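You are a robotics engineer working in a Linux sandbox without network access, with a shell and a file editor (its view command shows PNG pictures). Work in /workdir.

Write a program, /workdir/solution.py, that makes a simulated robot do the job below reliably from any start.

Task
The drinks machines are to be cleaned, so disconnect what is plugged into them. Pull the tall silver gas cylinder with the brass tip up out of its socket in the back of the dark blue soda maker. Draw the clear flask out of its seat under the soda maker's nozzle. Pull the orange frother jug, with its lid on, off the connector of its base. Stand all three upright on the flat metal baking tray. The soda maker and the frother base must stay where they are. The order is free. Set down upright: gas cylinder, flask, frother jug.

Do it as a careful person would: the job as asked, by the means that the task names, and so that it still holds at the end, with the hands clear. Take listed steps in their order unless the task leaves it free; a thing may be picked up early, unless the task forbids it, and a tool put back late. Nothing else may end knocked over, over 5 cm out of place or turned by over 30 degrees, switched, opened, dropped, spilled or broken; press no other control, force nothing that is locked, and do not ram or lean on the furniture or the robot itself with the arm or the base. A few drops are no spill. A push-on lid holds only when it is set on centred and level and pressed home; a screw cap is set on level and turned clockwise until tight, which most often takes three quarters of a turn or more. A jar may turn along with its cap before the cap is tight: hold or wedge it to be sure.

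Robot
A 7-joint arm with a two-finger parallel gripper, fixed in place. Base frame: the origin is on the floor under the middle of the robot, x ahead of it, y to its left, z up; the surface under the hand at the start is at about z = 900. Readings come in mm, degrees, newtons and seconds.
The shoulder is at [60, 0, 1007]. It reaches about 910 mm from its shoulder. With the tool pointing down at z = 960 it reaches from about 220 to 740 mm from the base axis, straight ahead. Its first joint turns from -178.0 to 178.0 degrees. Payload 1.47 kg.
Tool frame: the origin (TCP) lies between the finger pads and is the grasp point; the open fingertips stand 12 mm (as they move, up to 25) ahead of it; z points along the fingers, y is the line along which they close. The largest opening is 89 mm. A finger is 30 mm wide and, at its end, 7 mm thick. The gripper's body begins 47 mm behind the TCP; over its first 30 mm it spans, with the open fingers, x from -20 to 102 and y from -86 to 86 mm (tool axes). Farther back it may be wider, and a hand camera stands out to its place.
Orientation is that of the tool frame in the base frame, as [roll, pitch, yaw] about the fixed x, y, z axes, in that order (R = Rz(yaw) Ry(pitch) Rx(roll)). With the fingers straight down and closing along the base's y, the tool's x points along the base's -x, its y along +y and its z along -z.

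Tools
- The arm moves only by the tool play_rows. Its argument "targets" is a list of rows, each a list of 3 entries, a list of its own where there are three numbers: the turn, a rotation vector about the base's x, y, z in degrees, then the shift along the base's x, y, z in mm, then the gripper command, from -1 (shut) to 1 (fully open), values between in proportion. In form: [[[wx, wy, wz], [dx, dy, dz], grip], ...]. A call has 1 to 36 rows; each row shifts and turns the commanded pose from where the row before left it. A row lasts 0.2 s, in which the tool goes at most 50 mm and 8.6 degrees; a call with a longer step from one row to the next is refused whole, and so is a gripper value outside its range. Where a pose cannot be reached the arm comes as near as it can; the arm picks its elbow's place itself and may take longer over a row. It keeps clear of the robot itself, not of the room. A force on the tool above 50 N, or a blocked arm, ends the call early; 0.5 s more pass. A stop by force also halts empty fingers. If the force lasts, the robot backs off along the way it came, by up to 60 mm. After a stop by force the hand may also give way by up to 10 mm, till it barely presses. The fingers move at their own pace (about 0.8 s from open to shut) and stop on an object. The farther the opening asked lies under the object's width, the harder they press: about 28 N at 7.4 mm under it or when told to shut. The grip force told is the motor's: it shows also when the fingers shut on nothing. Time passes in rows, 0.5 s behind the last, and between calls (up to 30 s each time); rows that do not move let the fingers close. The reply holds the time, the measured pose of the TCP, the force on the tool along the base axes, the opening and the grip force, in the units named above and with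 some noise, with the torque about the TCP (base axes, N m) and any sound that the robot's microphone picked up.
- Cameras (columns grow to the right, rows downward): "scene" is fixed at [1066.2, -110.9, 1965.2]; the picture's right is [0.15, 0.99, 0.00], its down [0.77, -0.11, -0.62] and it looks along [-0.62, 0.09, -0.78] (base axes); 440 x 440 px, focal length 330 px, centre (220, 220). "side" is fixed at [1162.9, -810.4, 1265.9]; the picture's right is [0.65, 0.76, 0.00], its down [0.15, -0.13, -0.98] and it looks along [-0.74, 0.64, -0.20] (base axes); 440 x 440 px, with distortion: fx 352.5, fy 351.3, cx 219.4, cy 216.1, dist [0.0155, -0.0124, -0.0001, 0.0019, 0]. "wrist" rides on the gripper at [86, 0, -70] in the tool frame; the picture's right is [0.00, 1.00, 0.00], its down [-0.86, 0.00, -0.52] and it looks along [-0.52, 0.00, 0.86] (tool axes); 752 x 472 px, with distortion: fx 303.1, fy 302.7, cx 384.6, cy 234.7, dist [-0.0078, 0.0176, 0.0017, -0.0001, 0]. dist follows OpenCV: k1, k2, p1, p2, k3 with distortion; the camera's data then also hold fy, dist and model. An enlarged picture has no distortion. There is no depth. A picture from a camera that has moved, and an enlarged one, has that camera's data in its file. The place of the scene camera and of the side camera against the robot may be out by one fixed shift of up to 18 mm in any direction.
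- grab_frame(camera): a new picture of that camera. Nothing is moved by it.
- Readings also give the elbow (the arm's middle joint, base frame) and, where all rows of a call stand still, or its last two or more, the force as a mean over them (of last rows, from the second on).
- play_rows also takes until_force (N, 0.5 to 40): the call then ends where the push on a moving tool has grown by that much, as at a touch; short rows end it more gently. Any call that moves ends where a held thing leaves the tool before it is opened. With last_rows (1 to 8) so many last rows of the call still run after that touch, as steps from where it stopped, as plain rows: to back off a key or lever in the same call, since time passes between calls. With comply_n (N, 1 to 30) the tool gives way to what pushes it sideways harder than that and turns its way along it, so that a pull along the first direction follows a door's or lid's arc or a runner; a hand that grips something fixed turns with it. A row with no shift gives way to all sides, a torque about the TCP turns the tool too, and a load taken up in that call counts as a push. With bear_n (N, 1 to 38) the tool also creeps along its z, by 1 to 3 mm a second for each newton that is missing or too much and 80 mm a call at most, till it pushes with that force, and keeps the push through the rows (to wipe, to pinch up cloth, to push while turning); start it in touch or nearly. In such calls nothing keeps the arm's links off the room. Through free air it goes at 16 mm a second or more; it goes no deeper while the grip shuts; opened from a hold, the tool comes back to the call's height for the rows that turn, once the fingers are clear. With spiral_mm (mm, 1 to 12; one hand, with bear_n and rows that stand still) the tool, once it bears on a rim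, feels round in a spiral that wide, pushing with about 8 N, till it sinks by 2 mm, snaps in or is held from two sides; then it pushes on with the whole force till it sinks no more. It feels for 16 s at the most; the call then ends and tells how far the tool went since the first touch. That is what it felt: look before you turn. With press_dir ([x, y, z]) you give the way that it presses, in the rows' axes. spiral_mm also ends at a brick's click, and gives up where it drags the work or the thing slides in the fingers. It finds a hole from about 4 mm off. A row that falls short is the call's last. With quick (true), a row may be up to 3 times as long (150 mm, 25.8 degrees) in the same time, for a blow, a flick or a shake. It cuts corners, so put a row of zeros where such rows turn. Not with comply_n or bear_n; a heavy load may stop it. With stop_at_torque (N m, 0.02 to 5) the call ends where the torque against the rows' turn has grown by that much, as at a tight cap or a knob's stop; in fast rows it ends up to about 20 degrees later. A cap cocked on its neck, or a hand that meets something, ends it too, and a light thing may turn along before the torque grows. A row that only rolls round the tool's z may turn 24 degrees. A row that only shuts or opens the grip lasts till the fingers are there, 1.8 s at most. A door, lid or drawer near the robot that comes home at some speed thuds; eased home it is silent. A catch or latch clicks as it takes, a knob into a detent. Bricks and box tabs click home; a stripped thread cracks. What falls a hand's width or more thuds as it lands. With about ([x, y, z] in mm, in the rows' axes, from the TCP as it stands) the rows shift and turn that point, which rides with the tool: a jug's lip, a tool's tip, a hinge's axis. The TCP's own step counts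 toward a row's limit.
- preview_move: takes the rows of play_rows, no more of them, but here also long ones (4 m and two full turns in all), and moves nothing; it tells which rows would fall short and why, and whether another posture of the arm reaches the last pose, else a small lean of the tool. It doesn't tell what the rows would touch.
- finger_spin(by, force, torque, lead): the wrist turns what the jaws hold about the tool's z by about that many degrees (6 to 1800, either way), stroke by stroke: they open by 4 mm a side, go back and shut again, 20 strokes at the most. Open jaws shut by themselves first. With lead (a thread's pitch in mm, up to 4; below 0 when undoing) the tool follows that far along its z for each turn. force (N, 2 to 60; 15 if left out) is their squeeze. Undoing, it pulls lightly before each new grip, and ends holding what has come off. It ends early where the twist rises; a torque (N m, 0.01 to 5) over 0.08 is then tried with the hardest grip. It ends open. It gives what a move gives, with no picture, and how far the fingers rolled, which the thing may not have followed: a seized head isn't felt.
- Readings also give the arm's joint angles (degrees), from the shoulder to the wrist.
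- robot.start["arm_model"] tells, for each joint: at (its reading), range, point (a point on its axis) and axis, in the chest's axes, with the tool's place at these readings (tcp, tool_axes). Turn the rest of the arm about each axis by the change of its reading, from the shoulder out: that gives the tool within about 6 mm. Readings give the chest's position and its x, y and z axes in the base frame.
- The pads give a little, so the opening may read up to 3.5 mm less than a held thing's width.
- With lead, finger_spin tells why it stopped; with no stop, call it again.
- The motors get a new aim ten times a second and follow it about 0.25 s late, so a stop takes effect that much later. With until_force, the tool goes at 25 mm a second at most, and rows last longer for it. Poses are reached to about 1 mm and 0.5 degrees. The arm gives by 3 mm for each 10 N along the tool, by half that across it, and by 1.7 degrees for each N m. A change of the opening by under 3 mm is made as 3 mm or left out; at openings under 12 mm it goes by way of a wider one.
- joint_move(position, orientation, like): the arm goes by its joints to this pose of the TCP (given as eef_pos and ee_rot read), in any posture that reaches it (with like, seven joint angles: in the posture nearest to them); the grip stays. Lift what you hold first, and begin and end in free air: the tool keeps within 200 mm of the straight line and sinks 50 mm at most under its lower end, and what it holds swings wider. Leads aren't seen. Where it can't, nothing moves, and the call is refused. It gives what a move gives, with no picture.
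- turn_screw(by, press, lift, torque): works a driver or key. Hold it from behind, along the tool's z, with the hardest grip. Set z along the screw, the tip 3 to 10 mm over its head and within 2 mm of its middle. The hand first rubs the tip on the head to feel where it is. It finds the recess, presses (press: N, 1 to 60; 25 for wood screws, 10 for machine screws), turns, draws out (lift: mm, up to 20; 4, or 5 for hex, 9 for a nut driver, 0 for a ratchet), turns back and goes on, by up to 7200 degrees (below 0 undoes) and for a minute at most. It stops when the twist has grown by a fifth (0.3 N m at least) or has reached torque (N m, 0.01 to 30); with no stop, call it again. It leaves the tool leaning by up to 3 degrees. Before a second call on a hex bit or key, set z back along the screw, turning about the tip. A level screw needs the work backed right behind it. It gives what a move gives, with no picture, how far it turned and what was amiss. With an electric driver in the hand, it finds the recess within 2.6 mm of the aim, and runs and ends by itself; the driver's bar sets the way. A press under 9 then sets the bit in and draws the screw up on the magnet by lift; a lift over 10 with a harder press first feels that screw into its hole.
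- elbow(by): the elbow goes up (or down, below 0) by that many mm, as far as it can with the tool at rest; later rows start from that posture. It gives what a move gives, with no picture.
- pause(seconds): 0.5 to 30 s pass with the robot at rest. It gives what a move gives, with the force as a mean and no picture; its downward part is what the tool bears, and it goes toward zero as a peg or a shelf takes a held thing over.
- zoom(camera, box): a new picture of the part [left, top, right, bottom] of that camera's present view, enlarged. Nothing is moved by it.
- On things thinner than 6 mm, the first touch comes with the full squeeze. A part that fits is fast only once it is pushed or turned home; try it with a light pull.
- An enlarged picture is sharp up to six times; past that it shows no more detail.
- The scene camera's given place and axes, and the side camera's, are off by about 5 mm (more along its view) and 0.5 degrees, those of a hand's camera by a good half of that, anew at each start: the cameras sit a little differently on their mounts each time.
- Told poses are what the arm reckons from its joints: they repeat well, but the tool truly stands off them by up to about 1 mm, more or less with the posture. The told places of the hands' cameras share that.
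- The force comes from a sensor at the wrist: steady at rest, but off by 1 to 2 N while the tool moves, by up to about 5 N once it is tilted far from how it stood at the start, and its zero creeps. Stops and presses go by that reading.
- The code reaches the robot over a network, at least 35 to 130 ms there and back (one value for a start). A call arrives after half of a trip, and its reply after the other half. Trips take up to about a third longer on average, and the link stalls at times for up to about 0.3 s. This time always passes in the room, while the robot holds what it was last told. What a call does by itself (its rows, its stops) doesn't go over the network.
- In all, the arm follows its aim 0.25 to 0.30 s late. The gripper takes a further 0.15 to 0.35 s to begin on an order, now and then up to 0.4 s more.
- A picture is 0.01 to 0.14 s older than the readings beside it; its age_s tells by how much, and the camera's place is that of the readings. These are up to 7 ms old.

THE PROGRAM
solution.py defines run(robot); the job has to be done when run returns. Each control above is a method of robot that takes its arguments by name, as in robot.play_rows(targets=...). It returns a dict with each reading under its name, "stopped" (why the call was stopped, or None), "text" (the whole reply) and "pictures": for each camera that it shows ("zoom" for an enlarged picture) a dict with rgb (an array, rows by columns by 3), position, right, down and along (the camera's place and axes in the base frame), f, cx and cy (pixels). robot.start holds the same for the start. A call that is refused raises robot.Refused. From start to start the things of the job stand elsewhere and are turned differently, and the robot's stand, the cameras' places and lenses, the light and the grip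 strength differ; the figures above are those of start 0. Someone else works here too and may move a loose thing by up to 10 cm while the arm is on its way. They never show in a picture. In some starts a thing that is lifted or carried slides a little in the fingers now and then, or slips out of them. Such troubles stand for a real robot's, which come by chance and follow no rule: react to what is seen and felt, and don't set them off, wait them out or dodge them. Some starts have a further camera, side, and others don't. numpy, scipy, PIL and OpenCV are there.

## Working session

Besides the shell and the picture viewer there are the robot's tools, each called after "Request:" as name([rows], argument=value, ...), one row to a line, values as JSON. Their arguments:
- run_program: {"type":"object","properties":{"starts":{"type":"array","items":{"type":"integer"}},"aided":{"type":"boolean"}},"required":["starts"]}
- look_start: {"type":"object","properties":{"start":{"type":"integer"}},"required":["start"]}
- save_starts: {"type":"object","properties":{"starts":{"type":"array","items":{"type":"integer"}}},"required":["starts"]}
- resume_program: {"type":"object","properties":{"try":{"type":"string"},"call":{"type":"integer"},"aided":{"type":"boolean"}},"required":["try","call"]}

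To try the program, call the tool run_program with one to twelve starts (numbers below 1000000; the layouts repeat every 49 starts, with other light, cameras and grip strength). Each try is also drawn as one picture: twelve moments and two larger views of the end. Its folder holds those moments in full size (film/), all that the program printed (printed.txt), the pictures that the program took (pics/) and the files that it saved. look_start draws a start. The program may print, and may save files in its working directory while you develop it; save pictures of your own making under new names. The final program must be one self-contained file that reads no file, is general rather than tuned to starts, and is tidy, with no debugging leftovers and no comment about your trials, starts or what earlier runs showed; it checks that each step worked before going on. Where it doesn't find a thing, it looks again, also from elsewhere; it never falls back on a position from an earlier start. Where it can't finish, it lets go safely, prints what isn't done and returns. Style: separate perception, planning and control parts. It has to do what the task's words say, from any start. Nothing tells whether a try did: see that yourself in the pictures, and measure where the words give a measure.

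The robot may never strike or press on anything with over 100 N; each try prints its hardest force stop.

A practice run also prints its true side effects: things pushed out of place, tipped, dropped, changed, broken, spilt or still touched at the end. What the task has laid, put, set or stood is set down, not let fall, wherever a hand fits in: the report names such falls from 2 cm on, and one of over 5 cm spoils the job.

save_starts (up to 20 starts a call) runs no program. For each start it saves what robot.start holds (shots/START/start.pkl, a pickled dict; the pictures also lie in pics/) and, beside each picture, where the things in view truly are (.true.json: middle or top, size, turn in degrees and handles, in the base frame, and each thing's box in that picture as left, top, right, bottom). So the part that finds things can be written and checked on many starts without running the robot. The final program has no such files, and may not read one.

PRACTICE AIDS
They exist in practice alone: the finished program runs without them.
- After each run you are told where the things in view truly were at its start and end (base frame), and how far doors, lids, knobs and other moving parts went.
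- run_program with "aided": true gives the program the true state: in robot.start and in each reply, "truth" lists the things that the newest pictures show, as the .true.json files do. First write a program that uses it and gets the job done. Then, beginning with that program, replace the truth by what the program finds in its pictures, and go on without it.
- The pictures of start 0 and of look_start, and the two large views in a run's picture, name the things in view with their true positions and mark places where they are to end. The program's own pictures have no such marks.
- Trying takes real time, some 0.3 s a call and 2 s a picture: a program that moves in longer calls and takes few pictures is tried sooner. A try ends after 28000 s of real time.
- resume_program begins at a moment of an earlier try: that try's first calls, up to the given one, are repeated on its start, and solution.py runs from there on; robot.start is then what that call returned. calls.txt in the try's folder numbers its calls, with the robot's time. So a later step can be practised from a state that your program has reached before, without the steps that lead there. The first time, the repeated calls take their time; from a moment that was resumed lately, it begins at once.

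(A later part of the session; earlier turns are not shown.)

```bash
cd /workdir && cat dev/lean.py; cat dev/src/x_log.py; cat dev/sum.sh
```

```text
import sys; sys.path.insert(0,'/workdir/dev')
exec(open('/workdir/dev/held.py').read().split("if __name__")[0])
import time
from copy import copy
def turned(self,pivot,rotation):
    self.colour_maps,self.edge_map
    view=copy(self);view.eye,view.axes=pivot+rotation@(self.eye-pivot),rotation@self.axes
    view.robot_spheres=np.column_stack([pivot+(self.robot_spheres[:,:3]-pivot)@rotation.T,self.robot_spheres[:,3]])
    return view
def held(self,thing,point,axis,leans,spins):
    pivot=thing.place(point);ahead=np.cross(axis,UP)
    def rated(lean,spin,shift,step,reach):
        view=turned(self,pivot,turn(-lean*axis));t=thing.moved(shift,spin);t=t.moved(pivot+shift-t.place(point))
        sight=view.sight(t,(),200)
        if len(sight.outline)<15: return 0,lean,spin,shift
        line=step*np.arange(-reach,reach+1);shifts=np.array([a*ahead+b*UP for a in line for b in line])
        r=view.rate(t,sight,shifts,step/2);k=np.argmax(r)
        return float(r[k]),lean,spin,shift+shifts[k]
    key=lambda m:m[0]
    found=sorted((rated(l,s,-d*UP,6,3) for l in leans for s in spins for d in ((10,) if len(spins)>1 else (10,45,80))),key=key)[-3:]
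    out=[]
    for b in found:
        for step in (3,1.5):
            b=max((rated(b[1]+l,b[2]+s,b[3],step,2) for l in step*np.arange(-2,3) for s in (1.5*step*np.arange(-1,2) if len(spins)>1 else [0])),key=key)
        out.append(b)
    return max(out,key=key)
def cases(name):
    logs={}
    for r,st,s,k in held_shots():
        if s['load']!=name or k not in (0,): continue
        T=s['T'].get(KEY[name]);arm=Arm(st);pos,rot=arm.pose(s['q'])
        txt=open(f'/workdir/runs/{r}/printed.txt').read();before=txt[:txt.rfind('== grip',0,max(txt.rfind(f' #{n} ') for n in range(s['n']-4,s['n']+1)))]
        m=re.findall(r"CHOSEN \('\[ *(\S+) +(\S+) +(\S+?) *\] az(\S+) p(\S+?)(dn)? o",before)[-1];z,az=float(m[2]),float(m[3])
        if name=='frother jug': point=np.array([81.5,0,78]);yaw=bearing(rot[:,2])+90-az;P=pos+4*rot[:,2];w=12
        else:
            hs={'flask':(100,116,203),'gas cylinder':(150,195,288)}[name];h=min(hs,key=lambda h:abs(920+h-z));point=np.array([0,0,h]);yaw=0;P=pos+5*rot[:,2];w={100:79,116:79,203:42,150:60,195:60,288:23}[h]
        t=Thing(name,0,0,yaw,0);t=t.moved(P-t.place(point))
        pic={**s['picture'],'rgb':cv2.imdecode(s['picture']['rgb'],1)};v=View('wrist',pic,arm.bulk(s['q'],hand_spheres(w)));v.correct(s['errors']['wrist'])
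        yield r,v,t,point,rot,T
if __name__=='__main__':
    name={'j':'frother jug','f':'flask','c':'gas cylinder'}[sys.argv[1]]
    for r,v,t,point,rot,T in cases(name):
        t0=time.time();axis=np.cross(UP,heading(bearing(rot[:,2])))
        b=held(v,t,point,axis,*((range(-20,81,10),range(-15,106,15)) if name=='frother jug' else (range(-24,25,6),[0])))
        print(f"{r[1:3]}/{r[9:]} z{point[2]:.0f} true{T.get('tilt')} got{b[1]:.0f},{b[2]:.0f} dz{b[3][2]:.0f} r{b[0]:.2f};",end=' ',flush=True)
    print(f'{time.time()-t0:.1f}s')
import time,pickle,traceback
_T={};_D=[];_t0=time.time()
def _truth_bodies(T,K):
    B={}
    try:
        m=T['soda maker'];h=np.array(T['soda maker head']['centre']);mc=np.array(m['centre'])
        if 'yaw0' not in _T:
            f=np.array(T['soda flask']['centre']);c=np.array(T['gas cylinder']['centre']);_T['yaw0']=float(bearing(f-c))-m['yaw']
        yaw=m['yaw']+round(wrapped(_T['yaw0'])/90)*90;o=mc+54*heading(yaw);B['soda maker']=Thing('soda maker',*o[:2],yaw)
    except KeyError: pass
    if 'frother jug' in T:
        j=T['frother jug'];jc=np.array(j['centre'])-22*heading(j['yaw']);n='frother jug' if 'frother jug' in K else 'frother base'
        if n in K and (n=='frother jug' or K[n].seated): B[n]=Thing(n,*jc[:2],j['yaw'])
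    for n,k,d in (('tray','baking tray',90),('citrus press','lever citrus press',-90),('flask','soda flask',0),('gas cylinder','gas cylinder',0)):
        if k in T: B[n]=Thing(n,*T[k]['centre'][:2],T[k]['yaw']+d)
    return B
def _errs(tr):
    B=_truth_bodies(_T,tr.things);o=[]
    for n,t in tr.things.items():
        if n in B:
            s=SYMMETRY.get(n,360);b=B[n];o.append(f'{n[-4:]} {np.hypot(t.x-b.x,t.y-b.y):.1f}/{(t.yaw-b.yaw+s/2)%s-s/2:.1f}/d{tr.doubt(n):.0f}')
    return ' '.join(o)
class _Spy:
    def __init__(s,r):
        s.r=r;s.start=r.start;s.Refused=r.Refused;s.n=0;s.job=None;s.note(r.start)
    def note(s,o):
        names=Counter(t['name'] for t in o.get('truth',[]))
        for t in o.get('truth',[]):
            if any(k in t['name'] for k in ('lettuce','juice glass','orange','lid','walnut','dinner','egg')): continue
            old=_T.get(t['name'])
            held=s.job and s.job.load and s.job.load.name in t['name']
            if old and not held and np.linalg.norm(np.subtract(old['centre'],t['centre']))>4: print('   TRUTH',t['name'],old['centre'],old.get('yaw'),'->',t['centre'],t.get('yaw'),'tilt',t.get('tilt'))
            if held and s.job.load.name.split()[-1]==t['name'].split()[-1] and 'pictures' in o and 'wrist' in o['pictures']:
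                d=s.job.driver;az=bearing(d.rot[:,2]);print('   HELD',((np.array(t['centre'])-d.pos)@turn(UP*az)).round(0),'tilt',t.get('tilt'),'yaw',round(wrapped(t['yaw']-az)))
            _T[t['name']]=t
    def __getattr__(s,name):
        def f(**k):
            o=getattr(s.r,name)(**k);s.n+=1;s.note(o)
            if name!='grab_frame':
                tg=k.get('targets');what=name if not tg else f'rows{len(tg)} {np.sum([r[1] for r in tg],axis=0).round().astype(int)} {np.sum([r[0] for r in tg],axis=0).round().astype(int)}'
                snd=[l for l in o['text'].split('\n') if 'sound' in l.lower() or 'heard' in l.lower()]
                print(f' #{s.n}',what,k.get('by',''),f"t{o['clock']}",o['eef_pos'],'F',o['ft_force'],'T',o['torque'],'w',o['gripper_width'],o['gripper_force'],('STOP '+o['stopped'][:110]) if o['stopped'] else '',snd or '')
            return o
        return f
def _wrap(cls,name,show):
    g=getattr(cls,name)
    def f(self,*a,**k):
        t=time.time();r=g(self,*a,**k);show(self,a,r,time.time()-t);return r
    setattr(cls,name,f)
def _dw(w): return '' if w is None else f'{w.pos.round()} az{bearing(w.rot[:,2]):.0f} p{np.degrees(np.arcsin(-w.rot[2,2])):.0f}{"" if w.rot[2,0]>0 else "dn"} o{w.opening} c{w.cost:.0f}'
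def _plan(s,a,r,t): print('  PLAN',len(a[1]),'goals',r and ''.join('e' if x.rise else 'm' for x in r.way),r and _dw(r.work),f'{t:.0f}s')
_wrap(Planner,'plan',_plan)
_wrap(Planner,'transfer',lambda s,a,r,t:print('  CHOSEN',r and (_dw(r[0].work),round(r[0].cost),_dw(r[1].work),round(r[1].cost)),f'{t:.0f}s'))
_wrap(Tracker,'find',lambda s,a,r,t:print('  FIND',a[0].name,r,s.things.get(a[0].name)))
_wrap(Tracker,'update',lambda s,a,r,t:print('   see',a[0].camera[:5],'MOVED '+str(r) if r else '',''.join(str(min(9,s.close_views[n])) for n in s.things),'|',_errs(s),f'h{s.handle_rating:.2f}'))
def _pre(name):
    g=getattr(Job,name)
    def f(self,*a):
        print('==',name,*[x for x in a if isinstance(x,str)],f'[{time.time()-_t0:.0f}s]');return g(self,*a)
    setattr(Job,name,f)
for _n in ('inspect','look_around','fetch','deliver','put_back','lower','grip'): _pre(_n)
_move=Driver.move
def _mv(self,move,pace,guard=None):
    q0=self.q;r=_move(self,move,pace,guard);J=self.robot.job
    if J and not r and (move[6] or move_length(move)>40):
        q,part,_=Space(J.arm,[],[],hand_spheres(40)).sweep(q0,move,-999,9);h=hand_spheres(40)
        dev=np.linalg.norm(J.arm.bulk(q[0],h)-J.arm.bulk(self.q,h),axis=1).max()
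        if dev>22: print(f'   DEV {dev:.0f}mm part{part[0]} dq',(self.q-q[0]).round().astype(int).tolist(),'q0',q0.tolist(),'mv',move.round(1).tolist())
    return r
Driver.move=_mv
_view=Job.view
def _v(self,camera,picture=None):
    self.driver.robot.job=self;picture=picture or self.driver.picture(camera);v=_view(self,camera,picture)
    _D.append(dict(camera=camera,picture={**picture,'rgb':cv2.imencode('.png',np.ascontiguousarray(picture['rgb']))[1]},spheres=v.robot_spheres,q=self.driver.q,T=dict(_T),n=self.driver.robot.n,
        state=[(t.name,t.x,t.y,t.yaw,t.foot,t.seated) for t in self.tracker.things.values()],errors=dict(self.tracker.errors),cov=self.tracker.covariance.copy(),load=self.load and self.load.name))
    return v
Job.view=_v
_run=run
def run(robot):
    try: _run(_Spy(robot))
    except Exception: traceback.print_exc(file=__import__('sys').stdout)
    finally:
        pickle.dump(dict(start={k:v for k,v in robot.start.items() if k!='pictures'},shots=_D),open('data.pkl','wb'));print(f'END {time.time()-_t0:.0f}s'+' '*2600)
#!/bin/bash
for d in /workdir/runs/$1_start*; do echo "######## $d"; grep -E "^== (put|look|inspect|fetch)|Setback|CHOSEN None|END|All three|Not done|Not found|TRUTH|MOVED|MISSING|Trace|Error|DEV|FIND.*False|heard|sound" $d/printed.txt | cut -c1-${2:-150} | sed 's/ *$//; s/== inspect /i:/; s/== fetch /F:/; s/ \[[0-9]*s\]//' | tr '\n' ';' ; echo; grep -E "HELD|== grip" $d/printed.txt | grep -A1 grip | grep HELD | cut -c8-40 | tr '\n' ';'; echo; done
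```

```bash
cd /workdir && grep -v "see " runs/022_start53/printed.txt | cut -c1-190 | sed -n 1,75p; echo; grep -v "see " runs/022_start51/printed.txt | cut -c1-190 | grep -n -B14 -A3 "isn't where" | head -80
```

```text
  FIND tray True Thing(name='tray', x=np.float64(554.0), y=np.float64(-440.0), yaw=np.float64(-1.2000000000000002), foot=np.float64(900.0), seated=())
  FIND citrus press True Thing(name='citrus press', x=np.float64(528.0), y=np.float64(-114.0), yaw=np.float64(-3.4000000000000012), foot=np.float64(900.0), seated=())
  FIND soda maker True Thing(name='soda maker', x=np.float64(512.0), y=np.float64(284.0), yaw=np.float64(192.6), foot=np.float64(900.0), seated=('flask', 'gas cylinder'))
  FIND frother base True Thing(name='frother base', x=np.float64(552.0), y=np.float64(490.0), yaw=np.float64(89.2), foot=np.float64(900.0), seated=('frother jug',))
== inspect tray [47s]
  PLAN 86 goals mmem  6s
 #1 rows11 [-256 -119  198] [ 42 -23  19]  t21.4 [137.6, 122.9, 1420.4] F [-0.4, 0.3, 0.1] T [-0.08, -0.06, -0.06] w 88.8 0.1  
 #2 rows8 [  44 -132 -145] [12 33 28]  t23.7 [181.5, -9.4, 1275.8] F [0.0, 0.1, 0.1] T [-0.05, -0.01, 0.01] w 88.8 0.1  
 #3 elbow -48.64935000305325 t24.9 [181.3, -9.1, 1275.9] F [0.0, 0.2, 0.0] T [-0.06, -0.01, 0.03] w 88.8 0.0  
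 #4 rows17 [ 229 -304  -76] [-68 -15 -69]  t28.9 [411.2, -312.3, 1200.4] F [-0.2, 0.1, 0.1] T [0.0, -0.02, 0.0] w 88.8 0.0  
== inspect frother base [97s]
  PLAN 58 goals mm  6s
 #7 rows10 [-89 208 198] [  0 -27  23]  t35.4 [322.2, -104.1, 1398.5] F [-0.3, 0.0, 0.2] T [-0.01, 0.0, -0.01] w 88.8 0.2  
 #8 rows20 [  61  566 -260] [-10  13  20]  t40.1 [383.8, 462.0, 1138.2] F [-0.3, -0.1, 0.1] T [0.0, -0.03, -0.01] w 88.8 0.1  
== fetch frother jug [129s]
  PLAN 41 goals mm [ 557.  580. 1004.] az-7 p34 o26 c172 12s
  PLAN 50 goals mmm [ 527. -456.  983.] az23 p34 o26 c20 16s
  PLAN 34 goals mm [ 557.  580. 1004.] az-7 p32 o26 c166 9s
  PLAN 49 goals mmm [ 621. -460.  983.] az-47 p32 o26 c20 15s
  PLAN 28 goals mm [ 557.  580. 1005.] az-10 p40 o26 c220 12s
  PLAN 47 goals mmmm [ 605. -470.  984.] az-60 p40 o26 c8 19s
  CHOSEN ('[ 557.  580. 1004.] az-7 p32 o26 c166', 442, '[ 621. -460.  983.] az-47 p32 o26 c20', 374) 114s
 #11 rows3 [0 0 0] [0 0 0]  t68.7 [383.6, 461.8, 1138.4] F [-0.4, -0.2, 0.2] T [0.01, -0.04, 0.0] w 25.6 0.0  
 #12 rows29 [-45  57 238] [147   1 -78]  t75.2 [340.1, 519.1, 1375.8] F [-0.2, 0.5, 0.9] T [-0.04, 0.15, -0.11] w 25.6 0.0  
 #13 rows11 [ 184   59 -266] [ 23  36 -14]  t78.2 [523.3, 577.9, 1109.7] F [-0.5, 0.1, 0.7] T [-0.02, 0.05, -0.04] w 25.6 0.1  
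 #16 rows7 [ -3   8 -83] [0 0 0]  t83.6 [520.0, 586.5, 1025.3] F [0.0, 0.0, 0.5] T [-0.02, 0.07, -0.01] w 25.6 0.0  
 #19 rows12 [ 35  -5 -21] [0 0 0]  t87.9 [554.9, 580.8, 1004.6] F [-0.3, 0.2, 0.4] T [-0.03, 0.04, -0.04] w 25.6 0.0  
== grip [328s]
 #22 pause  t89.9 [554.9, 580.8, 1004.5] F [-0.4, 0.0, 0.2] T [-0.02, 0.01, -0.01] w 25.6 0.0  
 #23 rows3 [0 0 0] [0 0 0]  t91.5 [554.7, 580.8, 1004.4] F [-0.9, -0.5, 0.3] T [0.12, 0.0, -0.03] w 11.5 28.0  
 #24 rows7 [ 0  1 25] [0 0 0]  t93.6 [556.2, 581.4, 1029.0] F [-0.1, 0.3, -3.8] T [0.27, 0.03, -0.04] w 12.0 27.6  
 #25 pause  t94.7 [555.9, 581.7, 1029.2] F [-0.1, 0.0, -3.9] T [0.29, 0.04, -0.02] w 12.0 28.0  
 #26 rows6 [-18  -5  74] [0 0 0]  t96.5 [537.6, 576.0, 1103.0] F [-0.3, 0.1, -3.2] T [-0.02, 0.14, -0.02] w 11.5 27.5  
== deliver [353s]
 #27 rows9 [-219 -121  104] [ 0  0 25]  t99.3 [319.3, 455.1, 1206.8] F [-0.3, 0.0, -3.6] T [-0.07, 0.12, -0.02] w 12.0 27.5  
 #28 rows26 [ -22 -811  223] [  0   0 -41]  t105.3 [296.9, -356.4, 1429.5] F [-0.3, 0.0, -3.6] T [0.04, 0.16, -0.03] w 12.0 27.4  
 #29 rows13 [ 324 -104 -242] [  0   0 -24]  t108.8 [621.4, -459.5, 1186.3] F [-0.2, 0.1, -3.5] T [0.11, 0.11, 0.0] w 12.0 28.0  
   HELD [ 26.  -1. -65.] tilt 61 yaw 179
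 #32 rows12 [   0   -1 -153] [0 0 0]  t115.9 [621.9, -460.0, 1055.0] F [0.0, -0.3, -1.8] T [0.1, 0.06, 0.01] w 12.0 28.0 STOP stopped in row 11: the force on the tool changed by as much as w
Setback: stopped in row 11: the force on the tool changed by as much as was asked.
 #33 rows10 [  0   0 131] [0 0 0]  t121.9 [620.7, -459.8, 1186.4] F [-0.3, 0.1, -3.8] T [0.09, 0.06, 0.01] w 12.0 28.1  
== deliver [458s]
  PLAN 48 goals m [ 603. -468.  984.] az-57 p32 o26 c8 0s
 #34 rows2 [-17  -9   7] [  0   0 -10]  t124.7 [603.4, -468.2, 1194.5] F [0.0, 0.0, -3.6] T [0.11, 0.08, -0.02] w 12.0 28.3  
   HELD [ 27.  -2. -65.] tilt 63 yaw 178
 #37 rows13 [   0    0 -161] [0 0 0]  t132.0 [603.3, -468.3, 1056.6] F [0.3, -0.1, -2.0] T [0.1, 0.03, -0.01] w 12.0 27.8 STOP stopped in row 11: the force on the tool changed by as much as 
Setback: stopped in row 11: the force on the tool changed by as much as was asked.
 #38 rows11 [  0   0 138] [0 1 0]  t138.3 [603.6, -468.6, 1194.4] F [0.4, 0.0, -4.0] T [0.08, 0.11, -0.05] w 12.0 28.5  
== deliver [530s]
  PLAN 39 goals m [ 581. -451.  984.] az-37 p32 o26 c8 0s
 #39 rows4 [-23  17 -85] [ 0  0 18]  t141.7 [580.5, -451.0, 1110.0] F [-0.1, 0.1, -3.8] T [0.06, 0.1, -0.02] w 12.0 28.1  
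   HELD [ 27.  -0. -66.] tilt 61 yaw -180
 #42 rows6 [  0   0 -76] [0 0 2]  t145.8 [581.0, -450.9, 1057.0] F [0.6, -0.3, -2.1] T [0.07, 0.03, 0.0] w 12.0 28.1 STOP stopped in row 5: the force on the tool changed by as much as was as
Setback: stopped in row 5: the force on the tool changed by as much as was asked.
 #43 rows4 [ 0  0 53] [ 0  0 -1]  t148.5 [580.4, -451.2, 1110.4] F [0.0, 0.2, -3.8] T [0.05, 0.1, -0.04] w 12.0 27.8  
== deliver [574s]
  PLAN 47 goals m [ 526. -455.  984.] az23 p32 o26 c20 1s
 #44 rows5 [-107   29    0] [ 0  0 25]  t152.4 [472.7, -422.3, 1110.9] F [-0.1, 0.0, -3.7] T [0.03, 0.1, -0.02] w 12.0 27.8  
   HELD [ 24.  -1. -67.] tilt 63 yaw 179
 #47 rows16 [ 53 -33 -77] [ 0  0 37]  t157.5 [512.1, -447.3, 1055.9] F [0.3, -0.5, -1.1] T [-0.07, 0.03, 0.0] w 12.0 27.9 STOP stopped in row 12: the force on the tool changed by as much as 
Setback: stopped in row 12: the force on the tool changed by as much as was asked.
 #48 rows12 [-39  25  55] [  0   0 -28]  t161.4 [471.5, -421.5, 1109.6] F [-0.2, -0.1, -3.8] T [0.01, 0.09, -0.02] w 12.0 27.8  
== deliver [630s]
  PLAN 41 goals m [ 553. -443.  984.] az-17 p32 o26 c8 0s
 #49 rows3 [ 81 -21   1] [ 0  0 -5]  t164.9 [554.1, -443.0, 1110.5] F [-0.1, -0.3, -3.6] T [0.04, 0.12, 0.02] w 12.0 27.6  
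   HELD [ 23.   2. -65.] tilt 64 yaw -176
 #52 rows6 [ -1   0 -77] [0 0 2]  t168.9 [552.4, -442.0, 1055.5] F [0.3, -0.2, -2.2] T [0.03, 0.05, 0.0] w 12.0 26.8 STOP stopped in row 5: the force on the tool changed by as much as was as
Setback: stopped in row 5: the force on the tool changed by as much as was asked.
 #53 rows5 [ 2 -1 55] [ 0  0 -2]  t171.8 [554.4, -443.9, 1111.0] F [-0.3, 0.3, -3.8] T [-0.01, 0.07, -0.05] w 12.0 27.8  
== deliver [677s]
  PLAN 44 goals m [ 611. -480.  984.] az-67 p32 o26 c26 0s
 #54 rows9 [ 57 -36  -1] [  0   0 -49]  t176.2 [611.2, -480.0, 1109.1] F [0.1, -0.1, -3.8] T [0.11, 0.08, -0.03] w 12.0 28.0  
   HELD [ 22.   2. -65.] tilt 64 yaw -176
 #57 rows6 [  0   0 -76] [0 0 2]  t180.2 [610.6, -479.7, 1055.3] F [0.5, -0.1, -2.3] T [0.1, 0.0, -0.02] w 12.0 28.2 STOP stopped in row 5: the force on the tool changed by as much as was as
Setback: stopped in row 5: the force on the tool changed by as much as was asked.

14-== inspect frother base [121s]
15-  PLAN 41 goals m  1s
16- #10 rows31 [-35  -6  -4] [-99 -61 134]  t51.7 [326.4, 343.0, 1190.6] F [-0.2, 0.3, -0.1] T [-0.05, -0.04, 0.0] w 88.8 0.1  
17-== fetch frother jug [143s]
18-  PLAN 32 goals mm [ 507.  532. 1004.] az-8 p34 o26 c160 13s
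19-  PLAN 50 goals mmmmem [ 451. -504.  983.] az22 p34 o26 c8 22s
20-  PLAN 26 goals mm [ 510.  531. 1002.] az-10 p34 o24 c123 16s
21-  PLAN 51 goals mmmem [ 495. -492.  981.] az-10 p34 o24 c8 16s
22-  PLAN 23 goals mm [ 510.  531. 1002.] az-10 p32 o24 c125 13s
23-  PLAN 47 goals memmmm [ 536. -504.  981.] az-40 p32 o24 c8 15s
24-  CHOSEN ('[ 510.  531. 1002.] az-10 p34 o24 c123', 355, '[ 495. -492.  981.] az-10 p34 o24 c8', 312) 126s
25- #13 rows3 [0 0 0] [0 0 0]  t84.0 [326.6, 343.0, 1190.6] F [-0.2, 0.2, 0.0] T [-0.04, -0.03, 0.0] w 24.0 0.0  
26- #14 rows24 [114 217 102] [ 95  18 -94]  t89.5 [439.7, 561.2, 1292.8] F [0.1, 0.0, 0.5] T [-0.05, 0.06, 0.04] w 24.0 0.1  
27- #15 rows14 [  -6  -56 -197] [ 49  17 -57]  t92.9 [434.4, 505.0, 1096.1] F [0.0, -0.2, 0.3] T [0.0, 0.03, 0.05] w 24.0 0.0  
28:Setback: the frother jug isn't where it was taken to be.
29-== fetch frother jug [334s]
30-  PLAN 31 goals m [ 438.  490. 1005.] az39 p40 o26 c226 0s
31-  PLAN 51 goals mmmemm [ 535. -492.  984.] az-31 p40 o26 c20 4s
32-  PLAN 25 goals m [ 438.  490. 1005.] az46 p40 o26 c205 0s
33-  PLAN 52 goals mmm [ 546. -510.  984.] az-54 p40 o26 c8 3s
34-  PLAN 20 goals m [ 438.  490. 1005.] az36 p40 o26 c233 0s
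35-  PLAN 50 goals mmem [ 441. -511.  984.] az16 p40 o26 c8 2s
36-  CHOSEN ('[ 438.  490. 1005.] az46 p40 o26 c205', 346, '[ 546. -510.  984.] az-54 p40 o26 c8', 276) 16s
37- #18 rows3 [0 0 0] [0 0 0]  t110.7 [434.5, 505.2, 1096.7] F [0.0, -0.3, 0.2] T [0.0, 0.03, 0.05] w 26.9 0.1  
38- #19 rows10 [-44 -37 -43] [-2  6 57]  t113.3 [389.3, 467.6, 1054.1] F [-0.2, 0.2, 0.1] T [-0.04, -0.02, 0.01] w 26.9 0.0  
39:Setback: the frother jug isn't where it was taken to be.
40-== inspect soda maker [386s]
41-  PLAN 32 goals m  0s
42- #22 rows17 [-102 -266  192] [  0 -20 -95]  t118.8 [286.5, 202.5, 1244.6] F [0.4, 0.1, 0.5] T [0.02, 0.09, -0.07] w 26.9 0.0  
```

```bash
cd /workdir && cut -c1-170 runs/022_start51/printed.txt | sed -n 1,62p | grep -v PLAN; for s in 66 67; do grep -n -B3 -A3 MOVED runs/022_start$s/printed.txt | cut -c1-170; done
```

```text
  FIND tray True Thing(name='tray', x=np.float64(510.0), y=np.float64(-444.0), yaw=np.float64(177.60000000000002), foot=np.float64(900.0), seated=())
  FIND citrus press True Thing(name='citrus press', x=np.float64(512.0), y=np.float64(-156.0), yaw=np.float64(0.9999999999999991), foot=np.float64(900.0), seated=())
  FIND soda maker True Thing(name='soda maker', x=np.float64(474.0), y=np.float64(64.0), yaw=np.float64(-0.3999999999999986), foot=np.float64(900.0), seated=('flask', 'ga
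  FIND frother base True Thing(name='frother base', x=np.float64(524.0), y=np.float64(446.0), yaw=np.float64(87.39999999999999), foot=np.float64(900.0), seated=('frother 
   see scene  0000 | tray 14.9/1.5/d15 ress 15.4/1.5/d14 aker 15.2/-0.1/d13 base 12.2/-0.6/d13 h0.00
   see side  0000 | tray 15.0/1.1/d11 ress 13.4/1.5/d11 aker 13.6/-0.1/d11 base 10.9/-0.4/d11 h0.00
   see wrist  1100 | tray 7.3/0.5/d4 ress 6.7/1.1/d4 aker 7.0/-0.2/d4 base 5.1/-0.4/d5 h0.00
== inspect frother base [39s]
 #1 rows16 [ -32 -283   29] [-62   6  64]  t21.9 [234.6, -570.8, 1276.0] F [0.2, -0.2, 0.3] T [0.03, 0.05, -0.04] w 88.8 0.0  
 #2 rows12 [  3  73 259] [ 21 -62   9]  t25.1 [236.5, -497.6, 1534.3] F [0.5, -0.1, 0.2] T [-0.02, 0.04, -0.02] w 88.8 0.1  
 #3 rows12 [-208  143  272] [-16 -48   7]  t28.2 [29.3, -354.1, 1806.2] F [0.5, -0.3, 0.1] T [-0.05, -0.05, 0.0] w 88.8 0.1  
 #4 rows6 [-132 -106  -55] [ -3 -29  -2]  t30.2 [-103.2, -460.9, 1750.6] F [0.6, -0.4, 0.1] T [-0.06, -0.08, -0.04] w 88.8 0.0  
 #5 elbow -47.90987326742529 t32.7 [-104.6, -460.0, 1751.3] F [0.2, 0.0, 0.0] T [-0.01, -0.03, -0.04] w 88.8 0.0  
 #6 rows31 [ 520  806 -280] [-58  78  48]  t39.5 [417.7, 345.0, 1472.2] F [-0.2, 0.1, 0.0] T [-0.02, -0.02, 0.04] w 88.8 0.2  
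 #7 rows15 [ -56    6 -277] [-73 -42  16]  t43.2 [361.5, 351.0, 1194.5] F [0.0, -0.1, 0.4] T [-0.03, 0.03, 0.06] w 88.8 0.1  
   see scene  1100 | tray 7.3/0.5/d4 ress 6.8/1.1/d4 aker 7.0/-0.2/d4 base 5.1/-0.4/d5 h0.00
   see wrist  1101 | tray 3.3/0.7/d2 ress 1.4/1.2/d2 aker 1.3/0.0/d1 base 2.7/-0.3/d2 h0.72
== inspect frother base [121s]
 #10 rows31 [-35  -6  -4] [-99 -61 134]  t51.7 [326.4, 343.0, 1190.6] F [-0.2, 0.3, -0.1] T [-0.05, -0.04, 0.0] w 88.8 0.1  
   see scene  1101 | tray 3.3/0.7/d2 ress 1.4/1.2/d2 aker 1.2/0.0/d1 base 2.7/-0.3/d2 h0.72
   see wrist  1102 | tray 1.4/0.5/d1 ress 0.8/1.0/d2 aker 1.3/-0.2/d1 base 0.7/-0.4/d1 h0.72
== fetch frother jug [143s]
  CHOSEN ('[ 510.  531. 1002.] az-10 p34 o24 c123', 355, '[ 495. -492.  981.] az-10 p34 o24 c8', 312) 126s
 #13 rows3 [0 0 0] [0 0 0]  t84.0 [326.6, 343.0, 1190.6] F [-0.2, 0.2, 0.0] T [-0.04, -0.03, 0.0] w 24.0 0.0  
 #14 rows24 [114 217 102] [ 95  18 -94]  t89.5 [439.7, 561.2, 1292.8] F [0.1, 0.0, 0.5] T [-0.05, 0.06, 0.04] w 24.0 0.1  
 #15 rows14 [  -6  -56 -197] [ 49  17 -57]  t92.9 [434.4, 505.0, 1096.1] F [0.0, -0.2, 0.3] T [0.0, 0.03, 0.05] w 24.0 0.0  
   see scene  1102 | tray 1.5/0.5/d1 ress 0.7/1.0/d1 aker 1.3/-0.2/d1 base 0.7/-0.4/d1 h0.72
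   see wrist  1103 | tray 1.5/0.5/d1 ress 0.7/1.0/d1 aker 1.3/-0.2/d1 base 0.1/58.7/d2 h0.76
Setback: the frother jug isn't where it was taken to be.
== fetch frother jug [334s]
  CHOSEN ('[ 438.  490. 1005.] az46 p40 o26 c205', 346, '[ 546. -510.  984.] az-54 p40 o26 c8', 276) 16s
 #18 rows3 [0 0 0] [0 0 0]  t110.7 [434.5, 505.2, 1096.7] F [0.0, -0.3, 0.2] T [0.0, 0.03, 0.05] w 26.9 0.1  
 #19 rows10 [-44 -37 -43] [-2  6 57]  t113.3 [389.3, 467.6, 1054.1] F [-0.2, 0.2, 0.1] T [-0.04, -0.02, 0.01] w 26.9 0.0  
   see scene  1103 | tray 1.6/0.5/d1 ress 0.7/1.0/d1 aker 1.4/-0.2/d1 base 0.2/58.7/d1 h0.76
   see wrist  1104 | tray 1.6/0.5/d1 ress 0.7/1.0/d1 aker 1.4/-0.2/d1 base 0.2/-0.3/d2 h0.81
Setback: the frother jug isn't where it was taken to be.
== inspect soda maker [386s]
 #22 rows17 [-102 -266  192] [  0 -20 -95]  t118.8 [286.5, 202.5, 1244.6] F [0.4, 0.1, 0.5] T [0.02, 0.09, -0.07] w 26.9 0.0  
   see scene  1104 | tray 1.7/0.5/d1 ress 0.7/1.0/d1 aker 1.4/-0.2/d1 base 0.2/-0.3/d2 h0.81
   see wrist  1114 | tray 1.6/0.6/d1 ress 0.7/1.0/d1 aker 1.2/-0.2/d1 base 0.6/-0.3/d1 h0.81
== inspect soda maker [401s]
 #25 rows8 [  51 -151   86] [ 1  0 46]  t124.2 [338.6, 50.7, 1330.3] F [0.0, 0.5, -0.2] T [-0.05, -0.01, -0.03] w 26.9 0.1  
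 #26 rows5 [-95   7 -91] [-1  2  6]  t125.8 [242.9, 57.4, 1239.3] F [0.0, -0.4, 0.3] T [-0.03, 0.03, 0.07] w 26.9 0.1  
   see scene  1114 | tray 1.7/0.6/d1 ress 0.7/1.0/d1 aker 1.2/-0.2/d1 base 0.6/-0.3/d1 h0.81
   see wrist  1224 | tray 1.6/0.6/d1 ress 0.6/0.9/d1 aker 1.1/-0.2/d1 base 0.5/-0.3/d1 h0.81
== fetch flask [421s]
198- #143 rows3 [0 0 0] [0 0 0]  t382.1 [395.7, -280.3, 1053.3] F [-0.4, -0.3, 0.7] T [-0.08, -0.01, 0.03] w 76.0 0.1  
199- #144 rows4 [-25 -30  11] [0 0 0]  t384.3 [371.6, -311.0, 1062.8] F [-0.5, -0.3, 0.5] T [-0.08, -0.04, 0.03] w 76.0 0.0  
200- #145 rows2 [-17 -11   2] [0 0 0]  t385.8 [354.0, -322.1, 1064.4] F [-0.5, 0.0, 0.6] T [-0.09, -0.05, -0.01] w 76.0 0.1  
201:   see scene MOVED ['gas cylinder'] 1154210 | tray 0.9/0.3/d1 ress 0.9/0.6/d1 aker 1.1/0.3/d0  jug 4.8/-9.6/d1 lask 0.8/-0.2/d10 nder 3.5/0.3/d12 h0.79
202-   see wrist  1154211 | tray 0.9/0.3/d1 ress 0.8/0.6/d1 aker 1.0/0.3/d0  jug 4.8/-9.6/d1 lask 0.7/0.3/d10 nder 1.1/0.3/d11 h0.79
203-== inspect tray [1251s]
204-  PLAN 72 goals m  2s
182-== inspect tray [1035s]
183-  PLAN 102 goals m  0s
184- #127 rows6 [ -41 -184  -45] [-14  18 -12]  t326.0 [421.9, -500.2, 1104.9] F [-2.0, -1.6, -2.9] T [0.34, -0.52, 0.07] w 75.9 0.1  
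185:   see scene MOVED ['gas cylinder'] 3164210 | tray 1.6/0.0/d0 ress 0.7/0.1/d1 aker 0.7/0.4/d0  jug 1.1/0.3/d1 lask 0.2/0.5/d9 nder 51.4/-0.4/d11 h0.72
186:   see wrist MOVED ['gas cylinder'] 4164321 | tray 1.6/0.0/d0 ress 0.6/0.1/d1 aker 0.7/0.4/d0  jug 1.0/0.3/d1 lask 0.4/-0.4/d8 nder 1.5/-0.4/d11 h0.74
187-Setback: the gas cylinder has been moved.
188-All three things stand on the tray.
189-END 1046s                                                                                                                                                             
```

```bash
cd /workdir && cat dev/held.py | head -40; cat dev/fake.py | head -120; ls dev
```

```text
import sys,glob,pickle,re; sys.path.insert(0,'/workdir/dev')
import lib
exec(open('/workdir/dev/data.py').read())
def held_shots(runs='0[12][0-9]'):
    for f in sorted(glob.glob(f'/workdir/runs/{runs}_start*/data.pkl')):
        if int(f.split('/')[-2][:3])<19: continue
        D=pickle.load(open(f,'rb'));last=None;k=0
        for s in D['shots']:
            if s['camera']=='wrist':
                k=k+1 if s['load']==last else 0;last=s['load']
                if s['load']: yield f.split('/')[-2],D['start'],s,k
KEY={'frother jug':'frother jug','flask':'soda flask','gas cylinder':'gas cylinder'}
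if __name__=='__main__':
    want=[('022_start53','frother jug'),('020_start14','frother jug'),('021_start29','frother jug'),('021_start26','gas cylinder'),('021_start5','gas cylinder'),('021_start21','gas cylinder'),('021_start5','flask'),('021_start21','flask'),('021_start10','flask')]
    ims={}
    for r,st,s,k in held_shots():
        if (r,s['load']) in want and k==0: ims[r,s['load']]=cv2.resize(cv2.imdecode(s['picture']['rgb'],1),None,fx=.62,fy=.62,interpolation=cv2.INTER_AREA)[...,::-1]
    L=[ims[w] for w in want];cv2.imwrite('dev/m1.png',np.vstack([np.hstack(L[i:i+3]) for i in (0,3,6)]))
"""Kinematic stand-in robot with a truth-fed tracker: tests plans and control logic offline."""
import sys,os,time; sys.path.insert(0,'/workdir/dev')
import lib
exec(open('/workdir/dev/data.py').read());exec(open('/workdir/dev/src/d_ctl.py').read())
def hidden(B):
    ox,oy=B['frother base'].x-510,B['frother base'].y-500;p=B['citrus press'];t=B['tray']
    return [prism(820+ox,275+oy,0,0,0,125,900,1080),prism(680+ox,483+oy,0,10,0,55,900,1050),prism(335+ox,900+oy,0,30,485,0,900,1013),prism(385+ox,610+oy,0,25,25,0,900,990),
      prism(520+ox,770+oy,0,0,0,100,900,1060),prism(680+ox,-120+oy,0,0,50,38,900,995),prism(620+ox,85+oy,0,0,0,88,900,920),prism(t.x,t.y,t.yaw,135,195,0,880,900)]
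class Fake:
    class Refused(Exception): pass
    def __init__(s,i):
        st=lib.start(i);s.start={**st,'pictures':{}};s.arm=Arm(st);s.q=np.array(st['joint angles']);s.w=st['gripper_width'];s.t=0;s.job=None
        s.B=bodies(lib.truth(i));s.hid=hidden(s.B);s.sp=Space(s.arm,[],[],hand_spheres(40));s.rng=np.random.default_rng(i);s.reset()
        s.start['eef_pos'],s.start['ee_rot']=s.reply()['eef_pos'],s.reply()['ee_rot']
    def reset(s): s.held=0;s.dist=0;s.mh=99;s.mk=99
    def reply(s,stopped=None):
        pos,rot=s.arm.pose(s.q);L=s.job and s.job.load;f=0
        if L:
            foot=L.grasp.thing.foot+pos[2]-L.grasp.pos[2];f=-WEIGHTS[L.name]+4*max(0,903-foot)
        return {'joint angles':s.q,'eef_pos':pos,'ee_rot':Rotation.from_matrix(rot).as_euler('xyz',degrees=True),'ft_force':[0,0,f],'gripper_width':s.w,'stopped':stopped}
    def tick(s,t,d=0):
        s.t+=t
        if s.job.load: s.held+=t;s.dist+=d
    def do(s,mv):
        J=s.job;hand=loaded_hand(J.load.grasp,False) if J.load else hand_spheres(s.w);n=1 if mv[6] else int(move_length(mv)//25)+1
        A=Space(s.arm,s.hid,s.hid,hand);K=Space(s.arm,prisms_of(J.obstacles()),[],hand)
        for k in range(n):
            q,part,_=s.sp.sweep(s.q,mv/n,-999,10)
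            if part[0]<1 and not mv[6]: q=s.arm.solve(s.q,s.arm.pose(s.q)[0]+mv[:3]/n,turn(mv[3:6]/n)@s.arm.pose(s.q)[1],8)[0]
            s.q=q[0];s.mk=min(s.mk,K.clearance(s.q)[0])
            if not(J.load and s.reply()['ft_force'][2]>-99 and J.load.grasp.thing.foot+s.arm.pose(s.q)[0][2]-J.load.grasp.pos[2]<925): 
                c=A.clearance(s.q)[0]
                if c<s.mh:
                    s.mh=c;s.who=''
                    if c<15: k=np.argmin([Space(s.arm,[h],[h],hand).clearance(s.q)[0] for h in s.hid]);s.who=f'({"spinner glassjug rail plug bowl glasses plate tray".split()[k]},{"arm" if Space(s.arm,[s.hid[k]],[],hand).clearance(s.q)[0]<c+.1 else "hand"},{"L" if J.load else ""}{s.arm.pose(s.q)[0].round().astype(int).tolist()})'
        pos,rot=s.arm.pose(s.q);s.q=s.arm.solve(s.q+s.rng.normal(0,0.4,7)*(move_length(mv)>60),pos,rot)[0][0]
    def play_rows(s,targets,until_force=None):
        mv=np.r_[np.sum([r[1] for r in targets],axis=0),np.sum([r[0] for r in targets],axis=0),0].astype(float);g=targets[-1][2];stopped=None;L=s.job.load
        if not mv.any(): s.w=(g+1)*44.5 if g>-1 else s.job._grasp.hold.width
        else:
            if L and until_force and mv[2]<0:
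                room=L.grasp.thing.foot+s.arm.pose(s.q)[0][2]-L.grasp.pos[2]-903
                if -mv[2]>room: mv*=room/-mv[2];stopped='force'
            s.do(mv)
        s.tick(0.7+max(0.2*len(targets),np.linalg.norm(mv[:3])/25 if until_force else 0),np.linalg.norm(mv[:3]));return s.reply(stopped)
    def elbow(s,by): s.do(np.r_[np.zeros(6),by-np.sign(by)*s.rng.uniform(3.5,5.3)]);s.tick(2.5);return s.reply()
    def pause(s,seconds): s.tick(1.1);return s.reply()
class J(Job):
    def search(s,views):
        s.driver.robot.job=s;s.sought=[];s.tracker.handle_rating=1
        for b in s.driver.robot.B.values(): s.tracker.put(b,0.5,0.3);s.tracker.close_views[b.name]=0 if os.environ.get('LOOK') else 2
        s.take_in([])
    def watch(s,cameras=0):
        s.driver.robot.tick(2)
        for n in s.tracker.things: s.tracker.close_views[n]+=np.linalg.norm(s.tracker.things[n].origin-s.driver.pos)<520
        return []
    def grip(s,g): s._grasp=g;super().grip(g)
    def fetch(s,n):
        s.driver.robot.reset();s._t=time.time();super().fetch(n);s._p=time.time()-s._t
    def deliver(s):
        L=s.load;r=s.driver.robot;t=time.time();super().deliver();w=L.grasp
        if not s.load: print(f'| {L.name[-4:]} z{w.hold.point[2]} o{w.opening} rel{wrapped(bearing(w.rot[:,2])-w.thing.yaw):.0f} p{np.degrees(np.arcsin(-w.rot[2,2])):.0f}{"" if w.rot[2,0]>0 else "dn"} {r.held:.0f}s {r.dist:.0f}mm h{r.mh:.0f}{r.who} k{r.mk:.0f} [{s._p:.0f}+{time.time()-t:.0f}]',end=' ')
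_tr=Planner.transfer
def tr(s,*a):
    r=_tr(s,*a)
    if r: print(f'<{r[0].cost:.0f}+{r[1].cost:.0f}>')
    return r
Planner.transfer=tr
_sf=Planner.still_free
def sf(s,q,plan,things,hand):
    r=_sf(s,q,plan,things,hand)
    if not r:
        mv=moves_through(*s.arm.pose(q),plan.way+plan.legs);F=s.free_space(things,hand);L=s.leg_space(things,hand,False)
        for k,m in enumerate(mv):
            if not m.any(): continue
            sp,mg=(F,MARGIN) if k<len(plan.way) else (L,LEG_MARGIN);q0=q;q,part,_=sp.sweep(q,m,mg,4.5)
            if part[0]<1: print(f'\n   NF move {k}/{len(plan.way)} {m.round().astype(int).tolist()} part {part[0]} room {sp.clearance(q0)[0]:.1f}->{sp.clearance(q)[0]:.1f} free-part {sp.sweep(q0,m,-99)[1][0]} q{q[0].round().astype(int).tolist()} gain {s.arm.elbow(q)[2][0]:.2f}\n');break
    return r
Planner.still_free=sf
import builtins
def print(*a,**k): builtins.print(*[str(x).replace('All three things stand on the tray.','OK').replace('the planned way is no longer free','NF') for x in a],end=' ',flush=True)
if __name__=='__main__':
    for i in map(int,sys.argv[1:]):
        print(f'{i:2d}');J(Fake(i)).run();builtins.print()
both.sh
build.py
data.py
dbg.py
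elb.py
fake.py
feas.py
feas2.py
feas3.py
feas4.py
feas5.py
hard.py
hard2.py
hard3.py
held.py
jug5.py
jugfeas.py
juglast.py
jugtab.py
jugtab2.py
lean.py
lib.py
lost1.py
m1.png
m2.png
mont.py
mw.py
off.py
ov.py
pred.py
rate1.py
rate2.py
shape.py
src
src_bak1
src_bak2
src_bak3
src_bak4
sum.sh
t_first.py
t_glob.py
t_seq.py
tab.py
why.py
why2.py
zero.py
```

```bash
cd /workdir && cat dev/data.py | head -40; cat dev/ov.py | head -50; cat dev/lib.py | head -30
```

```text
import sys,os,pickle,glob; sys.path.insert(0,'/workdir/dev')
import numpy as np, cv2, lib
exec('\n'.join(open(f'/workdir/dev/src/{p}.py').read() for p in ('a_head','b_see','c_plan')))
def bodies(T):
    f=np.array(T['soda flask']['centre']);c=np.array(T['gas cylinder']['centre']);j=T['frother jug'];m=np.array(T['soda maker']['centre'])
    yaw=float(bearing(f-c));p=T['lever citrus press']['centre'];t=T['baking tray']
    o=(f+c+123*heading(yaw)+m+54*heading(yaw))/3
    jy=j['yaw'];jc=np.array(j['centre'])-22*heading(jy)
    L=[Thing('soda maker',*o[:2],yaw,seated=('flask','gas cylinder')),Thing('frother base',*jc[:2],jy,seated=('frother jug',)),
       Thing('tray',*t['centre'][:2],t['yaw']+90),Thing('citrus press',*p[:2],T['lever citrus press']['yaw']-90)]
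    return {t.name:t for t in L}
def survey(d):
    D=pickle.load(open(f'/workdir/runs/{d}/data.pkl','rb'));arm=Arm(D['start'])
    return [View(s['camera'],s['picture'],arm.bulk(s['q'],hand_spheres(s['opening']))) for s in D['shots']],bodies(D['shots'][-1]['T'])
def first(i):
    st=lib.start(i);arm=Arm(st);b=arm.bulk(np.array(st['joint angles']),hand_spheres(st['gripper_width']))
    return [View(c,p,b) for c,p in st['pictures'].items()],bodies(lib.truth(i))
DEV=[i for i in range(30) if i!=23]
SUR=[f'016_start{i}' for i in (1,3,4,5,8,9)]
def overlay(v,B,sc=2,crop=None,pad=20,patches=False):
    im=cv2.resize(v.rgb[:,:,::-1],None,fx=sc,fy=sc,interpolation=cv2.INTER_CUBIC);box=None
    for n,t in B.items():
        s=v.sight(t,[o for o in B.values() if o is not t],3000);uv=(v.project(t.place(s.outline))+0.5)*sc-0.5
        for p in uv: cv2.circle(im,tuple((p*8).round().astype(int)),8,(255,0,255),-1,cv2.LINE_AA,3)
        if patches:
            for p in (v.project(t.place(s.patches))+0.5)*sc: cv2.circle(im,tuple(p.astype(int)),1,(0,255,255),-1)
        if n==crop and len(uv): box=np.maximum(uv.min(0)-pad,0).astype(int),(uv.max(0)+pad).astype(int)
    return im if box is None else im[box[0][1]:box[1][1],box[0][0]:box[1][0]]
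def calibrated(d):
    V,B=survey(d);W=[v for v in V if v.camera=='wrist'];E=Estimate()
    for rep in range(2):
        for v in W:
            for t in B.values(): E.put(t,0.5,0.3)
            v.correct(E.errors['wrist']);E.fuse(v,list(B.values()));v.correct(E.errors['wrist'])
    return W,B,E
def err(t,b):
    s=SYMMETRY.get(t.name,360)
    return np.hypot(t.x-b.x,t.y-b.y),(t.yaw-b.yaw+s/2)%s-s/2
import sys; sys.path.insert(0,'dev')
from lib import *
S=np.array([60,0,1007.])
CAPS=[(0,(0,0,-260),(0,0,-60),50),
(1,(0,0,0),(0,80,0),50),
(2,(0,85,0),(0,85,105),47),(2,(0,80,105),(0,0,110),48),(2,(0,0,110),(0,0,170),47),
(3,(0,0,170),(52.5,0,293),50),(3,(52.5,10,293),(52.5,-70,293),48),
(4,(52.5,-72,293),(-25,-72,390),47),(4,(-25,-72,390),(-25,0,400),48),
(5,(-25,0,400),(-25,0,490),45),(5,(-25,0,500),(-25,-65,540),44),(5,(-25,-65,540),(-25,-65,635.5),43),
(6,(-25,15,635.5),(-25,-30,635.5),46),(6,(-25,5,635.5),(-105,0,628),48),(6,(-101,0,635.5),(-101,0,720),44),(6,(-30,0,640),(-90,0,690),44)]
HAND=[((0,-20,-115),(0,20,-115),38),((0,-25,-75),(0,25,-75),28),((86,0,-70),(95,0,-80),20),((-45,0,-110),(-45,0,-90),20),((0,60,-60),(0,70,-50),16),((0,-60,-60),(0,-70,-50),16),((0,50,-30),(0,50,0),14),((0,-50,-30),(0,-50,0),14)]
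def draw(p,q,sc=1.5):
    im=cv2.resize(p['rgb'][:,:,::-1],None,fx=sc,fy=sc,interpolation=cv2.INTER_CUBIC);F=frames(q)
    items=[(l,F[l][0]@(S+a)+F[l][1],F[l][0]@(S+b)+F[l][1],r) for l,a,b,r in CAPS]
    R,t=F[7];items+=[(7,R@(TCP+TR@a)+t,R@(TCP+TR@b)+t,r) for a,b,r in HAND]
    cols=[(0,0,255),(0,255,0),(255,0,0),(0,255,255),(255,0,255),(255,255,0),(0,128,255),(0,255,0)]
    for l in range(8):
        m=np.zeros(im.shape[:2],np.uint8)
        for ll,a,b,r in items:
            if ll!=l: continue
            uv,z=proj(p,np.linspace(a,b,12))
            for u,zz in zip(uv,z): cv2.circle(m,(int(u[0]*sc),int(u[1]*sc)),int(r*p['f']/zz*sc),1,-1)
        cv2.drawContours(im,cv2.findContours(m,cv2.RETR_LIST,cv2.CHAIN_APPROX_NONE)[0],-1,cols[l],1)
    return im
if __name__=='__main__':
    d='runs/004_start4'
    log=json.load(open(d+'/log.json'))
    f=sorted(glob.glob(d+'/pics/*zoom.png'))
    grid([draw(load(f[k]),log[k],1.35) for k in [2,8,10,12,20,26]],3,'dev/m1.png')
import numpy as np, cv2, json, pickle, glob
from scipy.spatial.transform import Rotation as Ro
np.set_printoptions(precision=2,suppress=True,linewidth=150)
PTS=np.array([[60,0,0],[60,0,0],[60,0,293],[112.5,0,293],[35,0,635.5],[35,0,635.5],[-41,0,732.5]],float)+[0,0,1007]
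AX=np.array([[0,0,1],[0,1,0],[0,0,1],[0,1,0],[0,0,1],[0,1,0],[0,0,1]],float)
TCP=np.array([-41,0,882.4+1007]);TR=np.diag([-1.,-1,1])
def frames(qd):
    R=np.eye(3);t=np.zeros(3);out=[(R,t)]
    for j in range(7):
        Rj=Ro.from_rotvec(np.radians(qd[j])*AX[j]).as_matrix()
        t=t+R@(PTS[j]-Rj@PTS[j]);R=R@Rj;out.append((R,t))
    return out
def proj(p,P):
    d=np.atleast_2d(P)-np.array(p['position']); z=d@np.array(p['along'])
    x=d@np.array(p['right'])/z;y=d@np.array(p['down'])/z
    if 'dist' in p:
        k1,k2,p1,p2,k3=p['dist'];r=x*x+y*y;g=1+k1*r+k2*r*r
        x,y=x*g+2*p1*x*y+p2*(r+2*x*x),y*g+p1*(r+2*y*y)+2*p2*x*y
    return np.c_[p['cx']+p['f']*x,p['cy']+p.get('fy',p['f'])*y],z
def ray(p,uv):
    uv=np.atleast_2d(np.array(uv,float))
    K=np.array([[p['f'],0,p['cx']],[0,p.get('fy',p['f']),p['cy']],[0,0,1]])
    n=cv2.undistortPoints(uv[:,None],K,np.array(p.get('dist',[0,0,0,0,0]),float))[:,0]
    d=n[:,:1]*p['right']+n[:,1:]*p['down']+np.array(p['along'])
    return d/np.linalg.norm(d,axis=1,keepdims=True)
def load(f):
    p=json.load(open(f.replace('.png','.json')))
    p={k:(np.array(v) if isinstance(v,list) else v) for k,v in p.items()}
    p['rgb']=cv2.imread(f)[:,:,::-1].copy();return p
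def start(i): return pickle.load(open(f'/workdir/shots/{i}/start.pkl','rb'))
```

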